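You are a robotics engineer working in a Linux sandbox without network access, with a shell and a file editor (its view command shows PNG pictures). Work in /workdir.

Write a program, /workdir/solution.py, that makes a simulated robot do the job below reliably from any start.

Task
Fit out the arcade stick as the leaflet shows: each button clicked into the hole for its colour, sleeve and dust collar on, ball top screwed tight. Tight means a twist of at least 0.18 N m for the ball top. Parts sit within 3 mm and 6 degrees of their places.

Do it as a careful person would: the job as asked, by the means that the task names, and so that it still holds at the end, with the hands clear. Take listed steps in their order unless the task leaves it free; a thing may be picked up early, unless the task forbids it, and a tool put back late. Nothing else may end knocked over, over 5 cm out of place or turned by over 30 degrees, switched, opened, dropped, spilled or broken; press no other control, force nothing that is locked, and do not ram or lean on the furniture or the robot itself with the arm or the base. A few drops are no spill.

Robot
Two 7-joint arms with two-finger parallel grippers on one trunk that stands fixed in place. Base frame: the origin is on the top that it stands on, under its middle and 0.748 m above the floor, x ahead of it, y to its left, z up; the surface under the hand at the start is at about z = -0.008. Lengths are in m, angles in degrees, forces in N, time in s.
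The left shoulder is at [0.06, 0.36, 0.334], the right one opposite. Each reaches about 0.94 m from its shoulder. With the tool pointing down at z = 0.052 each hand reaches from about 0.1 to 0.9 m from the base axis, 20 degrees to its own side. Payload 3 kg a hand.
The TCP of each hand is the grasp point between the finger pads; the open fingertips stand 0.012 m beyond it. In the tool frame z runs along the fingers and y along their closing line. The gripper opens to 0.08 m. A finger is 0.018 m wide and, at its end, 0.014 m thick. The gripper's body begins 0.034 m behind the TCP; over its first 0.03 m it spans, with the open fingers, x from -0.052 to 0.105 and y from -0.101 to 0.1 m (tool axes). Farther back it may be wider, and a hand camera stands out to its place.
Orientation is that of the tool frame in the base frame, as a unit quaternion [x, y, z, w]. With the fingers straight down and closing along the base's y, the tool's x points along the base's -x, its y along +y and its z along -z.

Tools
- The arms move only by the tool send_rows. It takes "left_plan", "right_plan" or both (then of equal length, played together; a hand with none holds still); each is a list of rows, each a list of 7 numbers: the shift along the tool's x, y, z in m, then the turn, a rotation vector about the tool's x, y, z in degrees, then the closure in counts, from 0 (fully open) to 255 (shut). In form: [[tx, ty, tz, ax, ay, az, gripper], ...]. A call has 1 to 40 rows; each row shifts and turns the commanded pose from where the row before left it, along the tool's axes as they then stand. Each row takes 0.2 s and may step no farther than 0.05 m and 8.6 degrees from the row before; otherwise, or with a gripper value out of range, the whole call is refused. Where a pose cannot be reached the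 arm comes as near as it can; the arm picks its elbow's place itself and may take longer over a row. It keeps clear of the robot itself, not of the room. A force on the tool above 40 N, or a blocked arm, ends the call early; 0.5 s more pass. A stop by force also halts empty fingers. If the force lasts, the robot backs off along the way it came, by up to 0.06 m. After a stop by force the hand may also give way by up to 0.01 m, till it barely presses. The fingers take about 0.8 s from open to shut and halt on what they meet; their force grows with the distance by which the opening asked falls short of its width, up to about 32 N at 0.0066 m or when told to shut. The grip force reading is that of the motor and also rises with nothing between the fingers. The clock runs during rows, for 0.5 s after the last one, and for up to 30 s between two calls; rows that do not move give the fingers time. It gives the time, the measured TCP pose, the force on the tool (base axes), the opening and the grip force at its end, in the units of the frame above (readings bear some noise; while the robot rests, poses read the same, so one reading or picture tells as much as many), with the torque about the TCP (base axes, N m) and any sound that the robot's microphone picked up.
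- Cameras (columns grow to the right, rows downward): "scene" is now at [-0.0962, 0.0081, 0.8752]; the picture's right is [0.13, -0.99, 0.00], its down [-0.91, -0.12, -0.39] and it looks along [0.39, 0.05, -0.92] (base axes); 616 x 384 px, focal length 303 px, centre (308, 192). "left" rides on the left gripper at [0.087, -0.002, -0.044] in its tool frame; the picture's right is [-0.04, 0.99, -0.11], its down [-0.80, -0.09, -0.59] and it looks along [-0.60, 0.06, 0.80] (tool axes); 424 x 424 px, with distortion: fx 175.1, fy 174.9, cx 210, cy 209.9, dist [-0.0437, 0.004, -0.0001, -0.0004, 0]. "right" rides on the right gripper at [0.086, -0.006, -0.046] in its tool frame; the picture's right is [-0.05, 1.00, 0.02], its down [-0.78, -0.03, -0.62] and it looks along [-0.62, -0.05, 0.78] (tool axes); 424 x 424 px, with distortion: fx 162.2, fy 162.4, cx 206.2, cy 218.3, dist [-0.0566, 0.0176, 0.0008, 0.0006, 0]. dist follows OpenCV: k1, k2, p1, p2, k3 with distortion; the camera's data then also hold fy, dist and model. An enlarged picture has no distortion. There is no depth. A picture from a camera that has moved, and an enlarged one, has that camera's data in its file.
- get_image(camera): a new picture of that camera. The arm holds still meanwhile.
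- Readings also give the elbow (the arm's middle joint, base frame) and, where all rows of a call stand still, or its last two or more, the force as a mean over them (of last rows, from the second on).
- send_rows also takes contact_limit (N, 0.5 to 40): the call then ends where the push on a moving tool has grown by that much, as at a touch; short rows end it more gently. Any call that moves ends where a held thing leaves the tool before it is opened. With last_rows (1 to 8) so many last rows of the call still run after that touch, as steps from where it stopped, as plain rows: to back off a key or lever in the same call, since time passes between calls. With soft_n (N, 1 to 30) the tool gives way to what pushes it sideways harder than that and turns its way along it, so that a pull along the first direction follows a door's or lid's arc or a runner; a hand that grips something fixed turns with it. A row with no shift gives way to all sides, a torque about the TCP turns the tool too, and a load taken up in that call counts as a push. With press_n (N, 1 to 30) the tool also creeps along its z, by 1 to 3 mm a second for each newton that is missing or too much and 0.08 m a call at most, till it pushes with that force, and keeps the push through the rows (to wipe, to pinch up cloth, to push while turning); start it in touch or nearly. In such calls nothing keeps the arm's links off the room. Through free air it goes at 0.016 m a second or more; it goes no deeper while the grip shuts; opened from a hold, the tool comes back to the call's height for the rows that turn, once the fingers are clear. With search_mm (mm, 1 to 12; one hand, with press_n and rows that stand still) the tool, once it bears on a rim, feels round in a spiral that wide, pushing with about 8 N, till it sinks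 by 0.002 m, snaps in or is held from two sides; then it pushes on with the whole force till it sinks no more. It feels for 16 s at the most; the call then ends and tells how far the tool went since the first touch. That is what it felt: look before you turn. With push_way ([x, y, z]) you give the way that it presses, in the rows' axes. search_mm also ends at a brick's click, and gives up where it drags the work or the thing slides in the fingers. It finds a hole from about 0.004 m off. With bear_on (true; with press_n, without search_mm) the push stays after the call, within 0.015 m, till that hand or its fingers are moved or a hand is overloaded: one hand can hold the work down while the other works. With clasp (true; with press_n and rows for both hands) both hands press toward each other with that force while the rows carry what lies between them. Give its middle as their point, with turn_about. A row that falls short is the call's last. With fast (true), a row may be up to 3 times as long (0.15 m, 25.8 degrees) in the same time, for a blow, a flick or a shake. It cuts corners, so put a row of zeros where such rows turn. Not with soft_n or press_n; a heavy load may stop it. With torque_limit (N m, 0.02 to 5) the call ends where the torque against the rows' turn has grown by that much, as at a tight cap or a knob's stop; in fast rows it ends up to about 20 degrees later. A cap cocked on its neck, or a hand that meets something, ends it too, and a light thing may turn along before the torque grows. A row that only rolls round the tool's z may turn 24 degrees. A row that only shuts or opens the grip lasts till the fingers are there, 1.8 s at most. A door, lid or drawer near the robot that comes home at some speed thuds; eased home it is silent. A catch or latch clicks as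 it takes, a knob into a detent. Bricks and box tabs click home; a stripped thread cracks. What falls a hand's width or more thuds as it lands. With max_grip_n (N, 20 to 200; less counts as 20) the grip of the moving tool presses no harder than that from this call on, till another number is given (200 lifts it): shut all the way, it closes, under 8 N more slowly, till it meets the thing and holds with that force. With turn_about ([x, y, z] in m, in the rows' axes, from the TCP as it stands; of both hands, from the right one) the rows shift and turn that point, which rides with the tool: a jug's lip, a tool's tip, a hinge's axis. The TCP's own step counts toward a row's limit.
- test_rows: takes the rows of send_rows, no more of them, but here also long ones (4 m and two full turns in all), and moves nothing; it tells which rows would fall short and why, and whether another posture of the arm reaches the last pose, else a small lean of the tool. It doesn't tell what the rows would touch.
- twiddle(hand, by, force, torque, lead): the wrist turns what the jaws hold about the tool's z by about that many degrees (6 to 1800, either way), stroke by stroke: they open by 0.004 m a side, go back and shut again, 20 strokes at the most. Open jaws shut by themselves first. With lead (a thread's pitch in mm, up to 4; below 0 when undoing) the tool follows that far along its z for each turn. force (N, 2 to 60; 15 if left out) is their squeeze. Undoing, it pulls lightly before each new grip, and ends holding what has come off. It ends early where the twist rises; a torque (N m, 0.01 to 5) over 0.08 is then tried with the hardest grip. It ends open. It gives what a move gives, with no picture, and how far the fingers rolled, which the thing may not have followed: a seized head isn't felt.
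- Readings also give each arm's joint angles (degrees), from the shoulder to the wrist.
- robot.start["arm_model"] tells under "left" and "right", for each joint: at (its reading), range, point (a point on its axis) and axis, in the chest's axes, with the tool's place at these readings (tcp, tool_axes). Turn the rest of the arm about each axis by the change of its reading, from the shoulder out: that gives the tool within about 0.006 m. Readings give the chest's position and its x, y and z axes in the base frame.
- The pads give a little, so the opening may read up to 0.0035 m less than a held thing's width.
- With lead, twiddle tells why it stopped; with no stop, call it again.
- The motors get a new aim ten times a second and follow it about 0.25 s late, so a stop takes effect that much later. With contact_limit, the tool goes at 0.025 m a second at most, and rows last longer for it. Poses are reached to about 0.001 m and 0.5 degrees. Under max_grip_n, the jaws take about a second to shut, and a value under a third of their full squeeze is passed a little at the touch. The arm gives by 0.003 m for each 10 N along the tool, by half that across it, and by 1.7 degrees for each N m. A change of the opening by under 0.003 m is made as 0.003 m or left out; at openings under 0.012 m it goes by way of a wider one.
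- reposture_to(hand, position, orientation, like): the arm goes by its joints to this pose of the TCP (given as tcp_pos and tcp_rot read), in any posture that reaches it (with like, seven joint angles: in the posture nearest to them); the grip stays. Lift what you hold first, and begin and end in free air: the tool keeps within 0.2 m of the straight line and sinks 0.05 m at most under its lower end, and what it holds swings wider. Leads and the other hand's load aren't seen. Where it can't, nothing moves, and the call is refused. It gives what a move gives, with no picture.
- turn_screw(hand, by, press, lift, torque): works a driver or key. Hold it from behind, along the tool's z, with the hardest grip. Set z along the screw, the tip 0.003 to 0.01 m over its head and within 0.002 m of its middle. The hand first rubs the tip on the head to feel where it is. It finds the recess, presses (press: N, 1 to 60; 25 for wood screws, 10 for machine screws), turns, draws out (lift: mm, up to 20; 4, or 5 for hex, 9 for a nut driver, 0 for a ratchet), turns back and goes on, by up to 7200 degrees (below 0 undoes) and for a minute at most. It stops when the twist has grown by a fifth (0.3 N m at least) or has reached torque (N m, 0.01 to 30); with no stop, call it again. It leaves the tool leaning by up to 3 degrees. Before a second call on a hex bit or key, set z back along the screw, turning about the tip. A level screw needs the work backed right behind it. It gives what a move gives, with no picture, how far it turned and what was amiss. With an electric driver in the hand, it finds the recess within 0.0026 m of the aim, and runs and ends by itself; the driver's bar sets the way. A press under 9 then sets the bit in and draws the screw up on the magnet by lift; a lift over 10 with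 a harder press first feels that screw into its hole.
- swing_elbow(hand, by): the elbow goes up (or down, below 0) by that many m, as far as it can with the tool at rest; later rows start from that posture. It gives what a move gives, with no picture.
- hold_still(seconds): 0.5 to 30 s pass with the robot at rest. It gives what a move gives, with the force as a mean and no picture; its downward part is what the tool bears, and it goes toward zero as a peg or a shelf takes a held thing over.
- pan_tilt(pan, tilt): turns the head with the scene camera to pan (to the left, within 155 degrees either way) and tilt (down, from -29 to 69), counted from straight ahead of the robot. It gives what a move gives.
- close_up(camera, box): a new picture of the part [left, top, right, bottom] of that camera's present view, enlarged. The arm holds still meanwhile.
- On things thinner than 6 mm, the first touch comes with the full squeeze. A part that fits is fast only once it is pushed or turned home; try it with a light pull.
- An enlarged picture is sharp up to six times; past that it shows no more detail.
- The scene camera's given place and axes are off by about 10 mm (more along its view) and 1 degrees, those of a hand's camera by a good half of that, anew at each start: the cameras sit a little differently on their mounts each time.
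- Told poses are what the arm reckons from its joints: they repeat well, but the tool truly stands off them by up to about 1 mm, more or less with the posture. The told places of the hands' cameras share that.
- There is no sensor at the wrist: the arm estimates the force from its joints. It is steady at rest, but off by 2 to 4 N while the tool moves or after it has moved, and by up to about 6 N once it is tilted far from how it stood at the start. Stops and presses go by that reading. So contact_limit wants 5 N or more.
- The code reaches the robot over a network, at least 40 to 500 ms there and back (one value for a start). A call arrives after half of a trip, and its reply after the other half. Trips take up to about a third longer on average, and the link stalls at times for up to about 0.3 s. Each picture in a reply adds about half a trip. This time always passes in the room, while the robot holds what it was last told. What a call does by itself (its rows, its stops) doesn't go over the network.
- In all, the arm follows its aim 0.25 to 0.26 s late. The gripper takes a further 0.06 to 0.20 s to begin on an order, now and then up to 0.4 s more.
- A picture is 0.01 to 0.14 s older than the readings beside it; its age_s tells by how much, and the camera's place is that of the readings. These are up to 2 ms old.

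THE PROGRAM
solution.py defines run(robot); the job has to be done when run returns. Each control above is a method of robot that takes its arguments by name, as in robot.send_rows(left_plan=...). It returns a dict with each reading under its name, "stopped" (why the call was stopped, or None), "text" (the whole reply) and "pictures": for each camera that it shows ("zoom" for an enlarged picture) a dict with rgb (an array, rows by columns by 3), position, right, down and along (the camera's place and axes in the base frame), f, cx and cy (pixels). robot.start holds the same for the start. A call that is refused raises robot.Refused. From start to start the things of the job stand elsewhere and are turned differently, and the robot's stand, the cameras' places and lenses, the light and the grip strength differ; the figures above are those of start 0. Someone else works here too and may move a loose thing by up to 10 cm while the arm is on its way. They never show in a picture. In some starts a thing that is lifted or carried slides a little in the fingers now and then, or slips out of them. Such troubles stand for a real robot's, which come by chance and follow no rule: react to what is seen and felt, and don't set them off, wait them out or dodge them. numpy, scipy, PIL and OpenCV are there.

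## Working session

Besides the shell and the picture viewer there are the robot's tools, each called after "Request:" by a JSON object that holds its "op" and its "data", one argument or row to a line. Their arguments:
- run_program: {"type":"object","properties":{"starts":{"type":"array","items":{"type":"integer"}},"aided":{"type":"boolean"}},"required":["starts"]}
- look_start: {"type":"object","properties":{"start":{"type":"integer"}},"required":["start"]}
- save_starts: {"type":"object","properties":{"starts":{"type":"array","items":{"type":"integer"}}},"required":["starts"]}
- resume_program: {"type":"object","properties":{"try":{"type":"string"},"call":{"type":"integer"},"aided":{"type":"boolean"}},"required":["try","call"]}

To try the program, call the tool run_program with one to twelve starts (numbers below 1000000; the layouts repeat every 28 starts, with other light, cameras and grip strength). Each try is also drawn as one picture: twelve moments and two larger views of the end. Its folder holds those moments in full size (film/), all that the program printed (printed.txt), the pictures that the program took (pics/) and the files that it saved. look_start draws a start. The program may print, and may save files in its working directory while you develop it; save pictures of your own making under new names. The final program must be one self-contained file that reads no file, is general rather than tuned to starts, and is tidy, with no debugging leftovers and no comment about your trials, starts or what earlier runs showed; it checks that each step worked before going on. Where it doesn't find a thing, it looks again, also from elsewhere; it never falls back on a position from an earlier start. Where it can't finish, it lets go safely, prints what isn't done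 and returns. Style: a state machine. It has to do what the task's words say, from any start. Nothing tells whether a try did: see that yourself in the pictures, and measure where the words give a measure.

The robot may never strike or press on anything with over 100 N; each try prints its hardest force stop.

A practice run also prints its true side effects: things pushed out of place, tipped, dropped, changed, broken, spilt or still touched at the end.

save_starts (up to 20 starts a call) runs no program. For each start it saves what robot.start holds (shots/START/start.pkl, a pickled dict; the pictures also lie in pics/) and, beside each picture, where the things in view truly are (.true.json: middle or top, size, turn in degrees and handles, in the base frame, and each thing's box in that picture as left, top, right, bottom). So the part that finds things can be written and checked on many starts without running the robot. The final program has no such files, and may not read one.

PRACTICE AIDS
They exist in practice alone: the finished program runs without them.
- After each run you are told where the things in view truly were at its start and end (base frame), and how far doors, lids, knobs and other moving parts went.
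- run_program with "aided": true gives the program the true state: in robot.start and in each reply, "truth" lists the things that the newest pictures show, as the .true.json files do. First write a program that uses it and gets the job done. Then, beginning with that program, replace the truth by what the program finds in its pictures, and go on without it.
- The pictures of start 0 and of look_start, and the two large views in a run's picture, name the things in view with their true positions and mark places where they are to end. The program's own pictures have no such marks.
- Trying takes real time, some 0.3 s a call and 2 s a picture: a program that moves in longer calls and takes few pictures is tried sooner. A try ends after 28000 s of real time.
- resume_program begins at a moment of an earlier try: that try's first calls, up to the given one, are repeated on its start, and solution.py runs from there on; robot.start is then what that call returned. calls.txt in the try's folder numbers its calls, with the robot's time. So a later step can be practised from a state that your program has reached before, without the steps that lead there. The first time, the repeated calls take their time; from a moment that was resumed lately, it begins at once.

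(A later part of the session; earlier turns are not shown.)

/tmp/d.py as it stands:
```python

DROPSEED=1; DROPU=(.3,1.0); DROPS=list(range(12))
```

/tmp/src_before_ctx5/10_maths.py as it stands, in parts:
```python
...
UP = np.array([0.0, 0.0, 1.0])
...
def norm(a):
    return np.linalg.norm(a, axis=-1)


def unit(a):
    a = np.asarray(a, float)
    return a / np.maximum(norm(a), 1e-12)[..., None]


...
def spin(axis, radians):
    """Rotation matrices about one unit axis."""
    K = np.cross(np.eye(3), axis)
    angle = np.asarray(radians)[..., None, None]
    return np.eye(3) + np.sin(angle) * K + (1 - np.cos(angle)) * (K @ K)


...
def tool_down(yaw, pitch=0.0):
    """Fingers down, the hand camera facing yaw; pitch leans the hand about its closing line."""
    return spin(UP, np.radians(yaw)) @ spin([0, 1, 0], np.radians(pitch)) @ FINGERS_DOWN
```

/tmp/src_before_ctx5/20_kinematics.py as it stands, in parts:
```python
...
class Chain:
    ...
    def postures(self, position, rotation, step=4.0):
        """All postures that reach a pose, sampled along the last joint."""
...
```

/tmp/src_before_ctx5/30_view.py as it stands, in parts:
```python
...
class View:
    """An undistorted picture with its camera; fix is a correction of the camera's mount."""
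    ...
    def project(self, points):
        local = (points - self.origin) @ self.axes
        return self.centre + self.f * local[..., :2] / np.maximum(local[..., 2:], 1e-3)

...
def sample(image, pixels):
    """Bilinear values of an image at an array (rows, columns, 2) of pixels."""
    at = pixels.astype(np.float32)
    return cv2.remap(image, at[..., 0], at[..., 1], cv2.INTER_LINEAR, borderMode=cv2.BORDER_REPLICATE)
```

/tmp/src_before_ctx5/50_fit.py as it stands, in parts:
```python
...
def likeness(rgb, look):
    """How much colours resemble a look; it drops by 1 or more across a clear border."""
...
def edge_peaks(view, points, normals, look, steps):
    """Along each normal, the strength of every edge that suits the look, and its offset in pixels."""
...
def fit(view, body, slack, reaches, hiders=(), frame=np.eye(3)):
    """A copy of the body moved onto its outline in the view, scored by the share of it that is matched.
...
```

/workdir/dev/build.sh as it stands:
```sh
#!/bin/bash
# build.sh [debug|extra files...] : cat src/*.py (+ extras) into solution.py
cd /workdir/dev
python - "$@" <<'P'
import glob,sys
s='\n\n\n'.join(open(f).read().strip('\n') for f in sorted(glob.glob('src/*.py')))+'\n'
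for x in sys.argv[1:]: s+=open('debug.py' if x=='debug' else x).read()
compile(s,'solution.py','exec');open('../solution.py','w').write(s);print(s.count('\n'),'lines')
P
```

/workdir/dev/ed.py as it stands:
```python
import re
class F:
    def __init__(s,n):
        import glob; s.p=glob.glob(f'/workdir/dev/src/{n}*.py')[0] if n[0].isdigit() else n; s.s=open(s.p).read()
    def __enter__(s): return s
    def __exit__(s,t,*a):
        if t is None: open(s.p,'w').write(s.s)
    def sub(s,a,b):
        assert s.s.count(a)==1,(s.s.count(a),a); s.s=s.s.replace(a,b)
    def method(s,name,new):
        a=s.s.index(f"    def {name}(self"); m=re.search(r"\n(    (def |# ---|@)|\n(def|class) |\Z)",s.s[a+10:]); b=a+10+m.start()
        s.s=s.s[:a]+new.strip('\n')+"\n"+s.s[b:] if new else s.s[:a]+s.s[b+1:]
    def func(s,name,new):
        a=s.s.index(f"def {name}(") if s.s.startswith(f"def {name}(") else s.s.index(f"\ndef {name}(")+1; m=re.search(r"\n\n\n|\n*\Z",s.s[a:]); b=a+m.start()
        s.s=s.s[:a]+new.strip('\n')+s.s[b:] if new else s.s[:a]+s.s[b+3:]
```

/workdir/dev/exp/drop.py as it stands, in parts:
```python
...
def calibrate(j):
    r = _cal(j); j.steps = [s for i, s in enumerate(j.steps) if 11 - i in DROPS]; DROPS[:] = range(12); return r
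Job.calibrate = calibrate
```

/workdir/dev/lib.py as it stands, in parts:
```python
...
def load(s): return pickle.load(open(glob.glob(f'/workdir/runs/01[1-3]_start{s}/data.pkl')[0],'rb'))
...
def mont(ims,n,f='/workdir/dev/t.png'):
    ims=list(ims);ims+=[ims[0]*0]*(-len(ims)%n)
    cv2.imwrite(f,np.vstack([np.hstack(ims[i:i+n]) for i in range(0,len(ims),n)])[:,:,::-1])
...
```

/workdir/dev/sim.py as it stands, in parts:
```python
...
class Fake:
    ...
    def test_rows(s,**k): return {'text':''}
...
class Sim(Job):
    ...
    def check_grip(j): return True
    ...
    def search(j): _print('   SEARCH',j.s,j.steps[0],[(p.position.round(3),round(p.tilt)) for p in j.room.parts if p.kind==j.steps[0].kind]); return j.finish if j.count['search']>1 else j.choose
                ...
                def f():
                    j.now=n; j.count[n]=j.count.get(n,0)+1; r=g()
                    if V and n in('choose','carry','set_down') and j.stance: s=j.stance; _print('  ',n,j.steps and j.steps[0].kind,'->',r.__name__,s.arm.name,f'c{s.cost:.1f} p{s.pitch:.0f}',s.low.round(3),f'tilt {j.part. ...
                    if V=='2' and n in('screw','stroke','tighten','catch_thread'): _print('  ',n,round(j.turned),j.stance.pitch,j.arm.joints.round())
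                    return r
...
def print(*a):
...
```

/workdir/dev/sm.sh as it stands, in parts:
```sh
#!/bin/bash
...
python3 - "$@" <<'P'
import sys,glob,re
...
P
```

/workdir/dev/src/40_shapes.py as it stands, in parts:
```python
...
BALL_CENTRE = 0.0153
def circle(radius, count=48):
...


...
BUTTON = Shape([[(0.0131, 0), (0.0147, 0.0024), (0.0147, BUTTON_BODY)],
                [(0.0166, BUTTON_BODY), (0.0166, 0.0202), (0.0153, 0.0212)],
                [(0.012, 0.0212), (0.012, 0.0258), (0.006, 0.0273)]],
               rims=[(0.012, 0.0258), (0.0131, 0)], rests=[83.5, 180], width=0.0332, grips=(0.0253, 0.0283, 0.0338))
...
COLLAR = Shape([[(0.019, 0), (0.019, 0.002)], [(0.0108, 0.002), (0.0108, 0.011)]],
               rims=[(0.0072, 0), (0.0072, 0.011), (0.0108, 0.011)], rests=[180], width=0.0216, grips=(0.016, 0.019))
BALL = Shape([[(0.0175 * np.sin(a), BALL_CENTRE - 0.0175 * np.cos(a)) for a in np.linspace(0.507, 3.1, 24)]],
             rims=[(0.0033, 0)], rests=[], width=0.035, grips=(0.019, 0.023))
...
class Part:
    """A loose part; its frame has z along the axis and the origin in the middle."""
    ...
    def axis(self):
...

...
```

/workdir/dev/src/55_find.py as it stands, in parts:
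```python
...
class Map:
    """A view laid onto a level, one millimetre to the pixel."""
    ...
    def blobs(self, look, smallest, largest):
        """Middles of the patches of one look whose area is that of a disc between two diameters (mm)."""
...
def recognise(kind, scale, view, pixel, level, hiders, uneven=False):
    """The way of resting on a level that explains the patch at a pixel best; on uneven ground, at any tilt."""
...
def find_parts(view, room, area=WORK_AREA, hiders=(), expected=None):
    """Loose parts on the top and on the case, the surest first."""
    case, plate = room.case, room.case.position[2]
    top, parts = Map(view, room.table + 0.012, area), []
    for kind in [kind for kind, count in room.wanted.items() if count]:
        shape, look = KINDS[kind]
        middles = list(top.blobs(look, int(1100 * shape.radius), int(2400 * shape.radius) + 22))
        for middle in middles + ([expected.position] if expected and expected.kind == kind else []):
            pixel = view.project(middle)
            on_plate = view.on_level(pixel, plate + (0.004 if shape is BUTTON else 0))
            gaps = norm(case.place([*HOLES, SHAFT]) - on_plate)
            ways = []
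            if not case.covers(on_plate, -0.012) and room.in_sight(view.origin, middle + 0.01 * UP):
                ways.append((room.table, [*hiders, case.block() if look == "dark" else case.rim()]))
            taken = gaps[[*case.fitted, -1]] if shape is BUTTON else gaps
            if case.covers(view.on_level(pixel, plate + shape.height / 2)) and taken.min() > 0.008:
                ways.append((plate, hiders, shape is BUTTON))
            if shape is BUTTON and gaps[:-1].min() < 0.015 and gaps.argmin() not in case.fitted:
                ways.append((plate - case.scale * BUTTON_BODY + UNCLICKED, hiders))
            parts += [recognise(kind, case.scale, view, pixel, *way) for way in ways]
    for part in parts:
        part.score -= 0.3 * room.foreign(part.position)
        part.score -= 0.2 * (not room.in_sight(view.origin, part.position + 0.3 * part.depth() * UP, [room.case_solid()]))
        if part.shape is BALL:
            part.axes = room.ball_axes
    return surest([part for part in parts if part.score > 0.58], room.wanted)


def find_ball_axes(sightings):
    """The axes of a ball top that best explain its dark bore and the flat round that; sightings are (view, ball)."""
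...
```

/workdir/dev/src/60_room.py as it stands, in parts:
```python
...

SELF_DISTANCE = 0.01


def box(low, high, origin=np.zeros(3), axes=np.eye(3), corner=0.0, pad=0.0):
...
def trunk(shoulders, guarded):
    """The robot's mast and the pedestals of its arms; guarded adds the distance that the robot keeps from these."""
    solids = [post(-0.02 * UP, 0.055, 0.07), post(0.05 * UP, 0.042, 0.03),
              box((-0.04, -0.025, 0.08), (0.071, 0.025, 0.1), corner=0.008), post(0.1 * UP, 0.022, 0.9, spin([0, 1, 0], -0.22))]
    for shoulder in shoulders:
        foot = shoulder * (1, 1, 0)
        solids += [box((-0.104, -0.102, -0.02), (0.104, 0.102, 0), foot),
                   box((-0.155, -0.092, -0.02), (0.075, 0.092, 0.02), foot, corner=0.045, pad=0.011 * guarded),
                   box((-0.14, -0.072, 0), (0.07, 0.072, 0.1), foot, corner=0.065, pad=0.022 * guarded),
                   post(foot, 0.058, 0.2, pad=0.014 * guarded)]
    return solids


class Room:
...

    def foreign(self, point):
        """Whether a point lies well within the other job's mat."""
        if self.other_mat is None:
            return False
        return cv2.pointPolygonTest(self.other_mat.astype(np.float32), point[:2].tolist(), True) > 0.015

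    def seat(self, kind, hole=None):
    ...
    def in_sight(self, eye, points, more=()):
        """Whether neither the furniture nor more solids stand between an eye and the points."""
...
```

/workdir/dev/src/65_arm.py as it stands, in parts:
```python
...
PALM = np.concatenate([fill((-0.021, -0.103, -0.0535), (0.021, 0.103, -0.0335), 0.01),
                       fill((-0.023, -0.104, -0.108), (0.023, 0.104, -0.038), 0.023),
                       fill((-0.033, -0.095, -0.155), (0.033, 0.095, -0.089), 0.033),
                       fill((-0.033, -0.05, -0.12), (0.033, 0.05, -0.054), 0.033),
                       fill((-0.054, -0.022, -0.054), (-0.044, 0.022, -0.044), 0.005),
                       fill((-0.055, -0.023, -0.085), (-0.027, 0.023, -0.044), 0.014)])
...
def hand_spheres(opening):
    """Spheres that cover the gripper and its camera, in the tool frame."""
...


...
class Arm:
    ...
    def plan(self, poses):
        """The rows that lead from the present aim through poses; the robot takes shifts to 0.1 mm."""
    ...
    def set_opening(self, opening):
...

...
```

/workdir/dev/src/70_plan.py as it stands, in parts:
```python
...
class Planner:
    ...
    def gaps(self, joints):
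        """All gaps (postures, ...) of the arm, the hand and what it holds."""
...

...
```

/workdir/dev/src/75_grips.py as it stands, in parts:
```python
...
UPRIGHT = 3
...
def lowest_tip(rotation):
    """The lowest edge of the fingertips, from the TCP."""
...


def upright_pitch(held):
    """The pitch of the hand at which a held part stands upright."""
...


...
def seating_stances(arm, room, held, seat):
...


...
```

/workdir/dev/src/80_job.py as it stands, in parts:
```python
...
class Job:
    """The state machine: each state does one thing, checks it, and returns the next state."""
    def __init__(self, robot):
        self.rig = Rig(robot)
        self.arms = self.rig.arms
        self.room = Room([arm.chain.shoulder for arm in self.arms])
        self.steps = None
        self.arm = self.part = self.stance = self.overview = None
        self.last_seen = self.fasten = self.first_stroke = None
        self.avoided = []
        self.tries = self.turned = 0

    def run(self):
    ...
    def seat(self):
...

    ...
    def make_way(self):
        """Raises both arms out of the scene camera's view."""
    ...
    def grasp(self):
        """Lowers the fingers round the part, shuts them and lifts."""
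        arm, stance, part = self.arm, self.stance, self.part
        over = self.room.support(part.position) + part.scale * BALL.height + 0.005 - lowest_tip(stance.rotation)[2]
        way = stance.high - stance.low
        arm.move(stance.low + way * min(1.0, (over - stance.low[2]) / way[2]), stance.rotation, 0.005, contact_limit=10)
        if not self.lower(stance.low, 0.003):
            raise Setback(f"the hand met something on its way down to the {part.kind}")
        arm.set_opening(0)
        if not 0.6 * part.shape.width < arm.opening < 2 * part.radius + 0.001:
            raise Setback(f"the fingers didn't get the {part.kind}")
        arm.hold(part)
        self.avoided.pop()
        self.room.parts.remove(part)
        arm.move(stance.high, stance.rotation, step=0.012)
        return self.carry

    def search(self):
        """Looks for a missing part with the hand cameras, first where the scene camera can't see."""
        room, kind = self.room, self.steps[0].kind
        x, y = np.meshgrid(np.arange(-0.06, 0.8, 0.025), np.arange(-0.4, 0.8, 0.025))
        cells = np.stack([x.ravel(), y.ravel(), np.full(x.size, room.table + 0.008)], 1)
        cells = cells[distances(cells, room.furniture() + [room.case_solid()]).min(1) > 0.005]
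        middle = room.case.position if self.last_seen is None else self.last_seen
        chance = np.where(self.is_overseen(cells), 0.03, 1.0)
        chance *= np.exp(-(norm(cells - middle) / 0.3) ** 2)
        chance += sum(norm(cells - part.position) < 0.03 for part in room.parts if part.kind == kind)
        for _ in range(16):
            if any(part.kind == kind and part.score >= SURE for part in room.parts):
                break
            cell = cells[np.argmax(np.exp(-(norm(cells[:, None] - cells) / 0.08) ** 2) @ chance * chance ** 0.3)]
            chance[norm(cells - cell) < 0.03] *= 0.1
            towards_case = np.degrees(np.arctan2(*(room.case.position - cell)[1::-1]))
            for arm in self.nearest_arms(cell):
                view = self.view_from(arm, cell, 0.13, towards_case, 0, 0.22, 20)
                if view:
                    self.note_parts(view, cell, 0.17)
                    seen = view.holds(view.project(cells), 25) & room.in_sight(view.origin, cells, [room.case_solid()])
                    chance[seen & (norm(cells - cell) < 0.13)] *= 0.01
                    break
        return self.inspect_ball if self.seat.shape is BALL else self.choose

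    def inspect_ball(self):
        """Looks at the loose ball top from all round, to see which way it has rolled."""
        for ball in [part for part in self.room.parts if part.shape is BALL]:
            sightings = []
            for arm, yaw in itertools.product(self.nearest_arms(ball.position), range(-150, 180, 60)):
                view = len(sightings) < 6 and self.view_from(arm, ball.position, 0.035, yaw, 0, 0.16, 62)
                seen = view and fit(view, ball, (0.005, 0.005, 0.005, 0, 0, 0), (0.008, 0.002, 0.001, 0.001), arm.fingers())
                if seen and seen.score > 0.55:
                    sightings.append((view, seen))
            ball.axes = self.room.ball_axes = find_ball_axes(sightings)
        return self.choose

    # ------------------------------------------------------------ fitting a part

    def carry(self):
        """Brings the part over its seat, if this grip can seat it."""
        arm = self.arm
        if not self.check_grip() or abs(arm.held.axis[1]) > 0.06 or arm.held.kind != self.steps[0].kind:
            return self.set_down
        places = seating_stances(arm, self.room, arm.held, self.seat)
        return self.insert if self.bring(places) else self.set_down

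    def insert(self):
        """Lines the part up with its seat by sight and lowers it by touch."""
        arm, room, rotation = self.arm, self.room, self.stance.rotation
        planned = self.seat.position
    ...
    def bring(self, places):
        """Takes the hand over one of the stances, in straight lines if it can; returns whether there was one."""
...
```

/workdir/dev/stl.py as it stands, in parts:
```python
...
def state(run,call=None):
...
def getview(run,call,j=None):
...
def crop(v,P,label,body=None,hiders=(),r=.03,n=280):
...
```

```bash
cd /workdir/dev; cat > exp/e29.py <<'P'

def run(robot):
    import pickle
    j = Job(robot); j.make_way(); out = []; said = set()
    for arm in j.arms[::-1]:
        arm.set_opening(.028)
        def ok(p, R):
            t = robot.test_rows(**arm.plan([(p, R)]))['text']; good = 'no clear posture' not in t
            if good not in said: said.add(good); print(t[:500])
            out.append((arm.name, p, R, good)); return good
        for pitch in (-30, 0, 20, 40, 60):
            line = ''
            for yaw in range(0, 360, 20):
                R = tool_down(yaw, pitch); at = lambda d: np.array([.133, -.263, .013]) + d * np.array([.5, .866, 0])
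                lo, hi = 0, .048
                if not len(arm.chain.postures(at(hi), R)) or not ok(at(hi), R): line += '  .'; continue
                for _ in range(4):
                    m = (lo + hi) / 2
                    lo, hi = (lo, m) if ok(at(m), R) else (m, hi)
                line += '%3d' % round(hi * 1e3)
            print(arm.name[0], '%3d' % pitch, line)
    pickle.dump(out, open('probe.pkl', 'wb'))
P
./build.sh exp/e29.py
```

```text
2064 lines
```

Request:
{"op": "run_program", "data": {
  "starts": [22],
  "aided": true
}}

```text
start 22: the program ran to its end; ended at 66 s after 389 calls; force stops 0; side effects: none; picture: runs/030_start22/film.png
truly, at the start (base frame, m): arcade stick case middle [0.252, 0.085, 0.035], turned -36.0 degrees; shaft sleeve middle [0.454, -0.27, 0.007], turned -1.0 degrees; dust collar middle [0.133, -0.263, 0.0], turned 83.0 degrees; red arcade button middle [0.386, 0.228, 0.008], turned -115.0 degrees; blue arcade button middle [0.228, -0.176, 0.008], turned 25.0 degrees; green arcade button middle [0.073, 0.176, 0.008], turned -74.0 degrees; yellow arcade button middle [0.49, -0.128, 0.008], turned -133.0 degrees; green arcade button middle [0.228, -0.247, 0.008], turned -137.0 degrees; yellow arcade button middle [0.363, 0.301, 0.008], turned -106.0 degrees; red arcade button middle [0.304, -0.25, 0.008], turned 4.0 degrees; blue arcade button middle [0.446, -0.065, 0.008], turned 81.0 degrees; ball top middle [0.44, -0.001, 0.011], turned 95.0 degrees; arcade stick leaflet middle [0.6, 0.166, 0.119], turned -99.0 degrees; dust filter middle [0.364, -0.349, -0.001], turned -84.0 degrees; dust filter middle [0.278, -0.344, -0.001], turned -100.0 degrees; white fan middle [0.376, -0.43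, 0.003], turned -84.0 degrees
truly, at the end (base frame, m): arcade stick case middle [0.252, 0.085, 0.035], turned -36.0 degrees; dust collar middle [0.133, -0.263, 0.0], turned 83.0 degrees; red arcade button middle [0.386, 0.228, 0.008], turned -115.0 degrees; blue arcade button middle [0.228, -0.176, 0.008], turned 25.0 degrees; green arcade button middle [0.073, 0.176, 0.008], turned -74.0 degrees; yellow arcade button middle [0.49, -0.128, 0.008], turned -133.0 degrees; green arcade button middle [0.228, -0.247, 0.008], turned -137.0 degrees; yellow arcade button middle [0.363, 0.301, 0.008], turned -106.0 degrees; red arcade button middle [0.304, -0.25, 0.008], turned 4.0 degrees; blue arcade button middle [0.446, -0.065, 0.008], turned 81.0 degrees; ball top middle [0.44, -0.001, 0.011], turned 95.0 degrees; second window handle middle [0.773, -0.216, 0.532], turned to 0.0 degrees (shut 0.0, open 90.0); second window sash middle [0.833, -0.328, 0.745], turned to 0.0 degrees (shut 0.0, open 80.0)
truly, parts that move: second window sash turns from 0 (shut) to 80 (open) degrees: 0 at the start, 0 to 0 on the way, 0 at the end; second window handle turns from 0 (shut) to 90 (open) degrees: 0 at the start, 0 to 0 on the way, 0 at the end
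right hand would fall short: row 1 (row 1: joint 2, 4 at its end (1 is at the shoulder); short by 0.303 m and 15.0 degrees; no clear posture reaches the last pose from here)
every row is in reach
r -30   .  .  .  .  .  .  .  .  . 39 12  9  9 12 21  .  .  .
r   0   .  .  .  .  . 48  .  .  .  . 36 39 36 39  .  .  .  .
r  20  48 48  .  .  . 36  .  .  .  .  .  .  .  .  .  .  .  .
r  40  30 24 27 27 27 21 48  .  .  .  .  .  .  .  .  .  .  .
r  60   9  3  3  3  3  3 36  .  .  .  .  .  .  .  .  .  .  .
l -30   .  .  .  .  .  .  .  .  . 39 12  9  6 12 18  .  .  .
l   0   .  .  .  .  .  .  .  .  .  . 42 36 36 36 45  .  .  .
l  20  48 48  .  .  . 36  .  .  .  .  .  .  .  .  .  .  .  .
l  40  30 24 27 24 27 21  .  .  .  .  .  .  .  .  .  .  .  .
l  60  12  3  3  3  3  . 39  .  .  .  .  .  .  .  .  .  .  .
```

```bash
cd /workdir/dev; cat > exp/e29.py <<'P'

def run(robot):
    j = Job(robot); j.make_way(); arm = j.arms[1]
    arm.set_opening(.028)
    ok = lambda p, R: 'no clear posture' not in robot.test_rows(**arm.plan([(p, R)]))['text']
    for pitch in (-36, -33, -30, 48, 51, 54, 57):
        line = ''
        for yaw in range(20, 101, 10):
            R = tool_down(yaw + 180 * (pitch < 0), pitch)
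            at = lambda d: np.array([.133, -.263, -.0049 + .0045 - lowest_tip(R)[2]]) - d * unit(R[:, 2] * (1, 1, 0))
            lo, hi = -.008, .024
            for _ in range(5):
                m = (lo + hi) / 2
                lo, hi = (lo, m) if ok(at(m), R) else (m, hi)
            line += '%3d' % round(hi * 1e3)
        H = hand_spheres(.028)
        print(arm.name[0], '%3d' % pitch, line, 'table gap %.1f' % (1e3 * (at(0)[2] + .0049 + (H[:, :3] @ R[2] - H[:, 3])[:len(PALM) + 3].min())))
P
./build.sh exp/e29.py
```

```text
2059 lines
```

Request:
{"op": "run_program", "data": {
  "starts": [22],
  "aided": true
}}

```text
start 22: the program ran to its end; ended at 54 s after 321 calls; force stops 0; side effects: none; picture: runs/031_start22/film.png
truly, at the start (base frame, m): arcade stick case middle [0.252, 0.085, 0.035], turned -36.0 degrees; shaft sleeve middle [0.454, -0.27, 0.007], turned -1.0 degrees; dust collar middle [0.133, -0.263, 0.0], turned 83.0 degrees; red arcade button middle [0.386, 0.228, 0.008], turned -115.0 degrees; blue arcade button middle [0.228, -0.176, 0.008], turned 25.0 degrees; green arcade button middle [0.073, 0.176, 0.008], turned -74.0 degrees; yellow arcade button middle [0.49, -0.128, 0.008], turned -133.0 degrees; green arcade button middle [0.228, -0.247, 0.008], turned -137.0 degrees; yellow arcade button middle [0.363, 0.301, 0.008], turned -106.0 degrees; red arcade button middle [0.304, -0.25, 0.008], turned 4.0 degrees; blue arcade button middle [0.446, -0.065, 0.008], turned 81.0 degrees; ball top middle [0.44, -0.001, 0.011], turned 95.0 degrees; arcade stick leaflet middle [0.6, 0.166, 0.119], turned -99.0 degrees; dust filter middle [0.364, -0.349, -0.001], turned -84.0 degrees; dust filter middle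 [0.278, -0.344, -0.001], turned -100.0 degrees; white fan middle [0.376, -0.43, 0.003], turned -84.0 degrees
truly, at the end (base frame, m): arcade stick case middle [0.252, 0.085, 0.035], turned -36.0 degrees; dust collar middle [0.133, -0.263, 0.0], turned 83.0 degrees; red arcade button middle [0.386, 0.228, 0.008], turned -115.0 degrees; blue arcade button middle [0.228, -0.176, 0.008], turned 25.0 degrees; green arcade button middle [0.073, 0.176, 0.008], turned -74.0 degrees; yellow arcade button middle [0.49, -0.128, 0.008], turned -133.0 degrees; green arcade button middle [0.228, -0.247, 0.008], turned -137.0 degrees; yellow arcade button middle [0.363, 0.301, 0.008], turned -106.0 degrees; red arcade button middle [0.304, -0.25, 0.008], turned 4.0 degrees; blue arcade button middle [0.446, -0.065, 0.008], turned 81.0 degrees; ball top middle [0.44, -0.001, 0.011], turned 95.0 degrees; second window handle middle [0.773, -0.216, 0.532], turned to 0.0 degrees (shut 0.0, open 90.0); second window sash middle [0.833, -0.328, 0.745], turned to 0.0 degrees (shut 0.0, open 80.0)
truly, parts that move: second window sash turns from 0 (shut) to 80 (open) degrees: 0 at the start, 0 to 0 on the way, 0 at the end; second window handle turns from 0 (shut) to 90 (open) degrees: 0 at the start, 0 to 0 on the way, 0 at the end
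r -36   6  4  2 -1  0  3  5  7 12 table gap -4.2
r -33  10  7  5  3  4  6  8 10 14 table gap 1.7
r -30  13 11  9  7  7 10 12 12 16 table gap 7.5
r  48  15 14 13 11 12 14 15 16 16 table gap 10.6
r  51  10  9  7  6  6  8  9 10 10 table gap 6.8
r  54   4  3  2  0  1  2  4  5  5 table gap 3.0
r  57  -1 -2 -4 -5 -5 -3 -2 -1 -1 table gap -0.8
```

```bash
cd /workdir/dev; python - <<'P'
from ed import F
with F('40') as f: f.sub("grips=(0.016, 0.019))","grips=(0.016, 0.018, 0.019))")
with F('60') as f:
    f.sub("(0.104, 0.102, 0), foot)","(0.104, 0.102, -0.002), foot)")
    f.method('foreign','''    def foreign(self, point):
        """Whether a point lies behind the mast or well within the other job's mat."""
        if self.other_mat is None or point[0] < BEHIND:
            return point[0] < BEHIND
        return cv2.pointPolygonTest(self.other_mat.astype(np.float32), point[:2].tolist(), True) > 0.015
''')
    f.sub("SELF_DISTANCE = 0.01\n","SELF_DISTANCE = 0.01\nBEHIND = -0.03\n")
with F('80') as f: f.sub("np.arange(-0.06, 0.8, 0.025)","np.arange(BEHIND, 0.8, 0.025)")
with F('exp/drop.py') as f:
    f.sub("j.steps = [s for i, s in enumerate(j.steps) if 11 - i in DROPS]; DROPS[:] = range(12); return r","keep = sorted(globals().get('KEEP', DROPS)); j.steps = [s for i, s in enumerate(j.steps) if 11 - i in keep]; keep = [k for k in keep if k]; DROPS[:] = [keep.index(d) + 1 for d in DROPS if d]; return r")
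P
rm -f cache/w7.pkl; SKIP=8 V=1 OMP_NUM_THREADS=1 timeout 500 python sim.py 7 22 2>&1 | cut -c1-150 | head -40
printf '\nDROPSEED=1; DROPU=(.3,1.0); DROPS=[1]; KEEP=[1,2,3]\n' > /tmp/d.py; ./build.sh debug exp/drop.py /tmp/d.py
```

```text
   choose sleeve -> approach right c3.5 p0 [ 0.455 -0.27   0.017] tilt 0
   carry sleeve -> insert right c2.1 p-0 [0.184 0.135 0.066] tilt 0
   choose collar -> approach left c21.8 p-27 [ 0.135 -0.261  0.014] tilt 0
   carry collar -> insert left c8.4 p-27 [0.186 0.136 0.063] tilt 0
   choose ball top -> approach right c4.4 p0 [ 0.439 -0.001  0.013] tilt 0
   carry ball top -> insert right c0.7 p-0 [0.184 0.135 0.093] tilt 0
   choose [] -> finish right c2.7 p0 [0.184 0.135 0.091] tilt 0
22 ok [7, 7] calls 164 (0.0018, 'insert') {'set_down': 0, 'screw': 1, 'stroke': 17, 'recover': 0} 15s
7 k 1.0758620689655174 tab -0.005685517241379313 11
   choose sleeve -> approach right c9.6 p-25 [0.189 0.372 0.02 ] tilt 0
   carry sleeve -> insert right c3.6 p-25 [0.347 0.261 0.074] tilt 0
   choose collar -> approach right c6.1 p0 [0.477 0.007 0.012] tilt 0
   carry collar -> insert right c3.1 p-0 [0.347 0.261 0.066] tilt 0
   choose ball top -> approach right c2.4 p0 [0.18  0.068 0.015] tilt 0
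   carry ball top -> insert right c0.6 p0 [0.347 0.261 0.105] tilt 0
   choose [] -> finish right c2.4 p0 [0.347 0.261 0.103] tilt 0
7 ok [7, 7] calls 165 (0.0023, 'insert') {'set_down': 0, 'screw': 1, 'stroke': 17, 'recover': 0} 29s
2168 lines
```

Request:
{"op": "run_program", "data": {
  "starts": [22,7],
  "aided": true
}}

```text
start 22: the program ran to its end; ended at 1037 s after 682 calls; force stops 0; side effects: none; picture: runs/032_start22/film.png
truly, at the start (base frame, m): arcade stick case middle [0.252, 0.085, 0.035], turned -36.0 degrees; shaft sleeve middle [0.454, -0.27, 0.007], turned -1.0 degrees; dust collar middle [0.133, -0.263, 0.0], turned 83.0 degrees; red arcade button middle [0.386, 0.228, 0.008], turned -115.0 degrees; blue arcade button middle [0.228, -0.176, 0.008], turned 25.0 degrees; green arcade button middle [0.073, 0.176, 0.008], turned -74.0 degrees; yellow arcade button middle [0.49, -0.128, 0.008], turned -133.0 degrees; green arcade button middle [0.228, -0.247, 0.008], turned -137.0 degrees; yellow arcade button middle [0.363, 0.301, 0.008], turned -106.0 degrees; red arcade button middle [0.304, -0.25, 0.008], turned 4.0 degrees; blue arcade button middle [0.446, -0.065, 0.008], turned 81.0 degrees; ball top middle [0.44, -0.001, 0.011], turned 95.0 degrees; arcade stick leaflet middle [0.6, 0.166, 0.119], turned -99.0 degrees; dust filter middle [0.364, -0.349, -0.001], turned -84.0 degrees; dust filter middle [0.278, -0.344, -0.001], turned -100.0 degrees; white fan middle [0.376, -0.43, 0.003], turned -84.0 degrees
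truly, at the end (base frame, m): arcade stick case middle [0.252, 0.085, 0.035], turned -36.0 degrees; shaft sleeve middle [0.185, 0.134, 0.055], turned 5.0 degrees; dust collar middle [0.133, -0.263, 0.0], turned 83.0 degrees; red arcade button middle [0.386, 0.228, 0.008], turned -115.0 degrees; blue arcade button middle [0.228, -0.176, 0.008], turned 25.0 degrees; green arcade button middle [0.073, 0.176, 0.008], turned -74.0 degrees; yellow arcade button middle [0.49, -0.128, 0.008], turned -133.0 degrees; green arcade button middle [0.228, -0.247, 0.008], turned -137.0 degrees; yellow arcade button middle [0.363, 0.301, 0.008], turned -106.0 degrees; red arcade button middle [0.304, -0.25, 0.008], turned 4.0 degrees; blue arcade button middle [0.446, -0.065, 0.008], turned 81.0 degrees; ball top middle [0.173, 0.154, 0.058], turned -42.0 degrees; second window sash middle [0.833, -0.328, 0.745], turned to 0.0 degrees (shut 0.0, open 80.0)
truly, parts that move: second window sash turns from 0 (shut) to 80 (open) degrees: 0 at the start, 0 to 0 on the way, 0 at the end
[466] SKIPPED Step
[562] catch_thread: the thread hasn't caught
[615] catch_thread: the thread hasn't caught
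[653] insert: the case isn't where it was
[659] insert: the case isn't where it was
[665] insert: the case isn't where it was
[671] insert: the case isn't where it was
left [] real 729 s cpu 121

start 7: the program ran to its end; ended at 1035 s after 654 calls; force stops 0; side effects: none; picture: runs/032_start7/film.png
truly, at the start (base frame, m): arcade stick case middle [0.345, 0.166, 0.039], turned -91.0 degrees; dust collar middle [0.478, 0.007, 0.0], turned 149.0 degrees; red arcade button middle [0.505, 0.084, 0.009], turned -161.0 degrees; yellow arcade button middle [0.541, -0.009, 0.009], turned -4.0 degrees; green arcade button middle [0.496, -0.073, 0.009], turned 105.0 degrees; blue arcade button middle [0.49, 0.268, 0.009], turned -124.0 degrees; green arcade button middle [0.512, 0.172, 0.009], turned -12.0 degrees; blue arcade button middle [0.305, -0.043, 0.009], turned -74.0 degrees; red arcade button middle [0.206, -0.08, 0.009], turned 144.0 degrees; yellow arcade button middle [0.159, 0.148, 0.009], turned -145.0 degrees; ball top middle [0.181, 0.068, 0.011], turned -33.0 degrees; arcade stick leaflet middle [0.671, 0.25, 0.117], turned -98.0 degrees; dust filter middle [0.396, -0.218, -0.002], turned -89.0 degrees
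truly, at the end (base frame, m): arcade stick case middle [0.345, 0.166, 0.039], turned -91.0 degrees; shaft sleeve middle [0.348, 0.261, 0.062], turned -168.0 degrees; dust collar middle [0.348, 0.262, 0.054], turned 150.0 degrees; red arcade button middle [0.505, 0.084, 0.009], turned -161.0 degrees; yellow arcade button middle [0.541, -0.009, 0.009], turned -4.0 degrees; green arcade button middle [0.496, -0.073, 0.009], turned 105.0 degrees; blue arcade button middle [0.49, 0.268, 0.009], turned -124.0 degrees; green arcade button middle [0.512, 0.172, 0.009], turned -12.0 degrees; blue arcade button middle [0.305, -0.043, 0.009], turned -74.0 degrees; red arcade button middle [0.206, -0.08, 0.009], turned 144.0 degrees; yellow arcade button middle [0.159, 0.148, 0.009], turned -145.0 degrees; ball top middle [0.379, 0.125, 0.057], turned -7.0 degrees; second window handle middle [0.806, -0.09, 0.53], turned to 0.0 degrees (shut 0.0, open 90.0)
truly, parts that move: second window sash turns from 0 (shut) to 80 (open) degrees: 0 at the start, 0 to 0 on the way, 0 at the end; second window handle turns from 0 (shut) to 90 (open) degrees: 0 at the start, 0 to 0 on the way, 0 at the end
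[651] SKIPPED Step
left [] real 705 s cpu 141
```

```bash
cd /workdir/dev; ./sm.sh 032_start22 | cut -c1-120 | head -70; echo; ./sm.sh 032_start7 | cut -c1-120 | head -50
```

```text
[15] found sleeve [ 461 -275 12] tilt 0.0 s 0.87 err [ 7.5 -5. 5.1] truetilt 0
[56] found sleeve [ 457 -272 6.6] tilt 0.0 s 0.90 err [ 3.3 -2.7 -0.4] truetilt 0
[57] stance sleeveNone) right cost 3.4 pitch 0 yaw 135 [ 457 -272 16]
[60] found sleeve [ 453 -269 6.4] tilt 0.0 s 1.00 err [-0.1 0.4 -0.6] truetilt 0
[69] stance sleeveNone) right cost 2.2 pitch 0 yaw 140 [183 135 65]
[78] fitted: sleeve
[93] TRUTH [('dust c', [133, -263, 0.0], 0)] plate 42
[137] TRUTH [('dust c', [133, -263, 0.0], 0)] plate 42
[180] TRUTH [('dust c', [133, -263, 0.0], 0)] plate 42
[223] TRUTH [('dust c', [133, -263, 0.0], 0)] plate 42
[235] found collar [378 230 -0.2] tilt 0.0 s 0.59 err [245 493 -0.2] truetilt 0
[266] TRUTH [('dust c', [133, -263, 0.0], 0)] plate 42
[278] found collar [375 230 -0.2] tilt 0.0 s 0.65 err [242 493 -0.2] truetilt 0
[309] TRUTH [('dust c', [133, -263, 0.0], 0)] plate 42
[352] TRUTH [('dust c', [133, -263, 0.0], 0)] plate 42
[364] found collar [373 230 -0.2] tilt 0.0 s 0.60 err [240 493 -0.2] truetilt 0
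[395] TRUTH [('dust c', [133, -263, 0.0], 0)] plate 42
[438] TRUTH [('dust c', [133, -263, 0.0], 0)] plate 42
[450] found collar [374 236 -0.2] tilt 0.0 s 0.60 err [241 499 -0.2] truetilt 0
[466] SKIPPED collarNone)
[467] stance ball topNone) right cost 3.2 pitch 0 yaw -30 [439 -0.8 12]
[471] found ball top [438 -0.7 10] tilt 0.0 s 1.00 err [-1.1 0.3 -0.6] truetilt 0
[478] carry: DROP
[493] found ball top [306 69 57] tilt 0.0 s 1.00 err [ 0.1 -0.2 -0.2] truetilt 0
[493] TRUTH [('ball t', [306, 70, 58], 0)] plate 42
[530] ballaxes 6 [-47 -48 74] tilt 42 err [-0.1 -0.6 -0. ] truetilt 0
[531] stance ball topNone) left cost 0.4 pitch -15 yaw 45 [305 69 60]
[538] found ball top [306 69 58] tilt 42 s 0.96 err [-0. -0.4 0.1] truetilt 0
[548] stance ball topNone) left cost 5.1 pitch 27 yaw -60 [184 133 92]
[562] catch_thread: the thread hasn't caught
[563] -> set_down cpu 0.1
[571] found ball top [ 338 -137 10] tilt 42 s 1.00 err [ 0.4 -0.3 -0.8] truetilt 41
[585] ballaxes 6 [-57 -51 65] tilt 49 err [-2.1 -1.3 0.1] truetilt 41
[586] stance ball topNone) left cost 0.3 pitch -15 yaw 42 [ 338 -137 13]
[592] found ball top [ 339 -135 10] tilt 49 s 1.00 err [ 1.2 1.4 -0.4] truetilt 41
[601] stance ball topNone) left cost 4.9 pitch 35 yaw -50 [185 133 91]
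[615] catch_thread: the thread hasn't caught
[616] -> set_down cpu 0.1
[624] found ball top [ 341 -137 10] tilt 49 s 1.00 err [-0.3 -0.5 -0.4] truetilt 0
[638] ballaxes 6 [ 54 -84 -2.] tilt 91 err [-1.3 -1.3 -0.6] truetilt 0
[639] stance ball topNone) left cost 24 pitch -30 yaw 123 [ 342 -138 14]
[642] found ball top [ 342 -137 10] tilt 91 s 1.00 err [-0. -0.6 -0.4] truetilt 0
[651] stance ball topNone) left cost 10 pitch 61 yaw -80 [185 130 91]
[653] insert: the case isn't where it was
[657] stance ball topNone) left cost 10 pitch 61 yaw -80 [185 130 91]
[659] insert: the case isn't where it was
[663] stance ball topNone) left cost 10 pitch 61 yaw -80 [185 130 91]
[665] insert: the case isn't where it was
[669] stance ball topNone) left cost 10 pitch 61 yaw -80 [185 130 91]
[671] insert: the case isn't where it was
[675] stance ball topNone) left cost 10 pitch 61 yaw -80 [185 131 91]
[677] insert: the case isn't where it was
[677] SKIPPED ball topNone)

[15] found sleeve [ 169 -289 8.9] tilt 0.0 s 0.59
[61] found sleeve [ 166 -281 7.3] tilt 0.0 s 0.62
[76] found sleeve [ 166 -281 7.3] tilt 0.0 s 0.62
[76] TRUTH [] plate 47
[81] found sleeve [187 371 7.2] tilt 0.0 s 0.86 err [-1.4 -0.3 -0.8] truetilt 0
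[90] stance sleeveNone) right cost 12 pitch -27 yaw 170 [190 371 26]
[93] found sleeve [186 372 7.1] tilt 0.0 s 0.93 err [-2.2 0.3 -0.9] truetilt 0
[102] stance sleeveNone) right cost 3.4 pitch -27 yaw 170 [350 261 81]
[113] fitted: sleeve
[114] stance collarNone) right cost 6.0 pitch 0 yaw 150 [477 7.5 10]
[118] found collar [477 7.5 -1. ] tilt 0.0 s 0.92 err [-0.8 0.5 -1. ] truetilt 0
[127] stance collarNone) right cost 3.4 pitch 0 yaw 150 [347 261 65 ]
[138] fitted: collar
[139] stance ball topNone) right cost 2.7 pitch 0 yaw -0 [179 67 14 ]
[143] found ball top [179 68 11] tilt 0.0 s 0.93 err [-1.1 0.2 0.3] truetilt 0
[150] carry: DROP
[165] TRUTH [('ball t', [379, 125, 57], 48)] plate 47
[227] TRUTH [('ball t', [379, 125, 57], 48)] plate 47
[291] TRUTH [('ball t', [379, 125, 57], 48)] plate 47
[353] TRUTH [('ball t', [379, 125, 57], 48)] plate 47
[416] TRUTH [('ball t', [379, 125, 57], 48)] plate 47
[478] TRUTH [('ball t', [379, 125, 57], 48)] plate 47
[541] TRUTH [('ball t', [379, 125, 57], 48)] plate 47
[604] TRUTH [('ball t', [379, 125, 57], 48)] plate 47
[651] SKIPPED ball topNone)
```

```bash
cd /workdir/dev; cat > t_ball.py <<'P'
from stl import *
def loadb(f):
    d=pickle.load(open(f,'rb')); S=[]
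    for p,o,a,k,pos,ax in d[:-1]:
        v=View(p); v.origin,v.axes=o,a; S.append((v,Part('ball top',k,pos,ax)))
    return S,d[-1]
if __name__=='__main__':
    ims=[]
    for f in [g for r in sys.argv[1:] for g in sorted(glob.glob(f'../runs/{r}/ball_*.pkl'))]:
        S,e=loadb(f); t=time.time(); A=find_ball_axes(S); print(f,len(S),A[:,2].round(2),'tilt %.0f'%np.degrees(np.arccos(A[2,2])),e,round(time.time()-t,1))
        for v,b in S:
            c=b.foot+b.scale*BALL_CENTRE*b.axis; n=Part('ball top',b.scale,c+A[:,2]*(b.height/2-b.scale*BALL_CENTRE),A); ims.append(crop(v,c,f[-12:-4],n if os.environ.get('O') else None,r=.024,n=220))
        ims+=[np.zeros((220,220,3),np.uint8)]*(6-len(S))
    mont(ims[-30:],6)
P
rm -f t.png; python t_ball.py 032_start22
```

```text
../runs/032_start22/ball_530.pkl 6 [-0.47 -0.48  0.74] tilt 42 err [-0.1 -0.6 -0. ] truetilt 0 0.2
../runs/032_start22/ball_585.pkl 6 [-0.57 -0.51  0.65] tilt 49 err [-2.1 -1.3  0.1] truetilt 41 0.2
../runs/032_start22/ball_638.pkl 6 [ 0.54 -0.84 -0.02] tilt 91 err [-1.3 -1.3 -0.6] truetilt 0 0.2
```

View /workdir/dev/t.png

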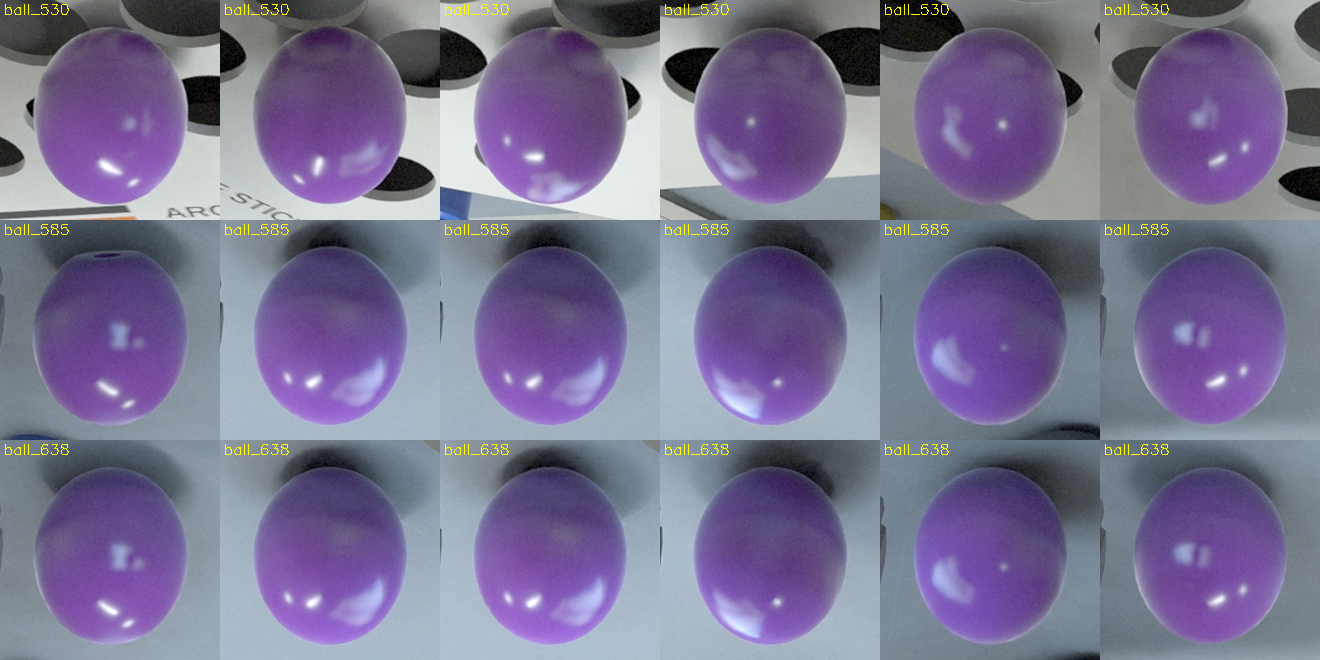

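```bash
cd /workdir/dev; python - <<'P'
from ed import F
with F('55') as f:
    f.func('find_ball_axes','''def signs_of_bore(view, ball):
    """The darkest spot on a ball top and the deepest dent in its outline, each as (clearness, way from its centre)."""
    centre = ball.foot + ball.scale * BALL_CENTRE * ball.axis
    sight = Rotation.align_vectors([view.origin - centre], [UP])[0].as_matrix()
    count = np.arange(3000)
    frames = sight @ spin(UP, 2.4 * count) @ spin([0, 1, 0], np.arccos(1 - 0.7 * count / len(count)))
    bore, flat = (likeness(sample(view.smooth, view.project(centre + ring @ frames.swapaxes(1, 2))), "dark")
                  for ring in ball.scale * (np.array([circle(0.0024, 16), circle(0.0045, 16)]) + BALL_CENTRE * UP))
    darkness = np.percentile(bore - flat, 35, axis=1)
    outward = circle(1, 72) @ sight.T
    rim = centre + ball.radius * outward
    millimetre = view.project(rim + 0.001 * outward) - view.project(rim)
    strength, offsets = edge_peaks(view, rim, unit(millimetre), "purple", np.array([-3, 1]) * norm(millimetre).max())
    dents = -offsets[np.arange(len(rim)), strength.argmax(1)] / norm(millimetre) * strength.any(1)
    dents = np.sort([np.roll(dents, shift) for shift in range(-3, 4)], axis=0)[1] - np.median(dents)
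    return (darkness.max() / 0.25, frames[darkness.argmax(), :, 2]), (dents.max() / 0.7, outward[dents.argmax()])


def find_ball_axes(sightings):
    """The axes of a ball top from sightings (view, ball); it stands upright if none shows a sign of its bore."""
    signs = [(1, -UP)] + [sign for view, ball in sightings for sign in signs_of_bore(view, ball)]
    return Rotation.align_vectors([-max(signs, key=lambda sign: sign[0])[1]], [UP])[0].as_matrix()''')
    f.sub('''            taken = gaps[[*case.fitted, -1]] if shape is BUTTON else gaps
''','''            taken = gaps if look == "dark" else gaps[[*case.fitted, -1]]
''')
with F('80') as f:
    f.sub('''                    break
        return self.inspect_ball if self.seat.shape is BALL else self.choose
''','''                    break
        self.ball_upright &= self.seat.shape is not BALL
        return self.choose
''')
    f.sub('''            ball.axes = self.room.ball_axes = find_ball_axes(sightings)
''','''            ball.axes = self.room.ball_axes = find_ball_axes(sightings)
            self.ball_upright = ball.tilt < UPRIGHT
''')
    f.sub("        self.tries = self.turned = 0\n","        self.tries = self.carries = self.turned = 0\n        self.ball_upright = True\n")
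    f.sub('''        self.room.parts.remove(part)
''','''        self.room.parts.remove(part)
        self.carries = 0
''')
    f.method('carry','''    def carry(self):
        """Brings the part over its seat, if this grip can seat it."""
        arm = self.arm
        self.carries += 1
        if not self.check_grip() or abs(arm.held.axis[1]) > 0.06 or abs(upright_pitch(arm.held)) > 42:
            return self.set_down
        if arm.held.kind != self.seat.kind or self.carries > 3 or arm.held.shape is BALL and not self.ball_upright:
            return self.set_down
        places = seating_stances(arm, self.room, arm.held, self.seat)
        return self.insert if self.bring(places) else self.set_down
''')
with F('t_ball.py') as f:
    f.sub("        for v,b in S:\n","        print('   ',[tuple(round(float(s[0]),1) for s in signs_of_bore(v,b)) for v,b in S])\n        for v,b in S:\n")
P
python t_ball.py 032_start22; python - <<'P'
from stl import *
run='028_start0'
for c in (855,860,896,928,932,964,968,1001,1005,1037,1041,1073,1077,1109):
    l=[l for l in open(f'/workdir/runs/{run}/log.txt') if l.startswith(f'[{c}]') and 'found ball' in l][0]
    P=np.array(re.search(r'top \[(.*?)\]',l)[1].split(),float)/1e3; j=state(run,c); v=getview(run,c,j); b=Part('ball top',j.room.case.scale,P)
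    b=fit(v,b,(.005,.005,.005,0,0,0),(.008,.002,.001,.001)); print(c,[(round(float(s),1),round(np.degrees(np.arccos(-w[2])))) for s,w in signs_of_bore(v,b)],end='; ')
run='032_start22'; j=state(run,93); v=getview(run,93,j); r=j.room; P=np.array([.133,-.263,0])
print(); print(r.foreign(P), r.in_sight(v.origin,P+.002*UP)); top=Map(v,r.table+.012)
M=top.blobs('dark',int(1100*COLLAR.radius),int(2400*COLLAR.radius)+22); print(sorted(norm(M-P))[:2])
p=recognise('collar',r.case.scale,v,v.project(P),r.table,[]); print(p.position,p.score,p.tilt)
mont([crop(v,P,'',p,r=.06,n=400),crop(v,P,'',None,r=.06,n=400)],2)
P
```

```text
../runs/032_start22/ball_530.pkl 6 [0. 0. 1.] tilt 0 err [-0.1 -0.6 -0. ] truetilt 0 0.1
    [(0.8, 0.1), (0.8, 0.3), (0.9, 0.1), (0.8, 0.2), (0.5, 0.6), (0.6, 0.5)]
../runs/032_start22/ball_585.pkl 6 [0. 0. 1.] tilt 0 err [-2.1 -1.3  0.1] truetilt 41 0.1
    [(0.4, 0.6), (0.7, 0.6), (0.6, 0.6), (0.6, 0.1), (0.6, 0.4), (0.5, 0.5)]
../runs/032_start22/ball_638.pkl 6 [0. 0. 1.] tilt 0 err [-1.3 -1.3 -0.6] truetilt 0 0.1
    [(0.4, 0.6), (0.5, 0.4), (0.5, 0.3), (0.5, 0.1), (0.5, 0.7), (0.6, 0.5)]
855 [(0.4, 78), (1.7, 61)]; 860 [(0.5, 130), (0.3, 63)]; 896 [(0.2, 112), (0.2, 77)]; 928 [(0.4, 118), (0.3, 85)]; 932 [(0.4, 118), (0.9, 84)]; 964 [(0.4, 121), (1.0, 85)]; 968 [(0.3, 110), (2.1, 79)]; 1001 [(0.4, 122), (2.1, 80)]; 1005 [(0.7, 93), (2.0, 72)]; 1037 [(0.9, 92), (2.1, 72)]; 1041 [(2.2, 84), (1.1, 68)]; 1073 [(2.9, 85), (1.5, 68)]; 1077 [(4.5, 82), (0.6, 59)]; 1109 [(5.5, 82), (0.7, 59)]; 
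False True
[np.float64(0.07718846638569184), np.float64(0.08532796992815456)]
[ 0.1331 -0.2647 -0.0002] 0.725 0.0
```

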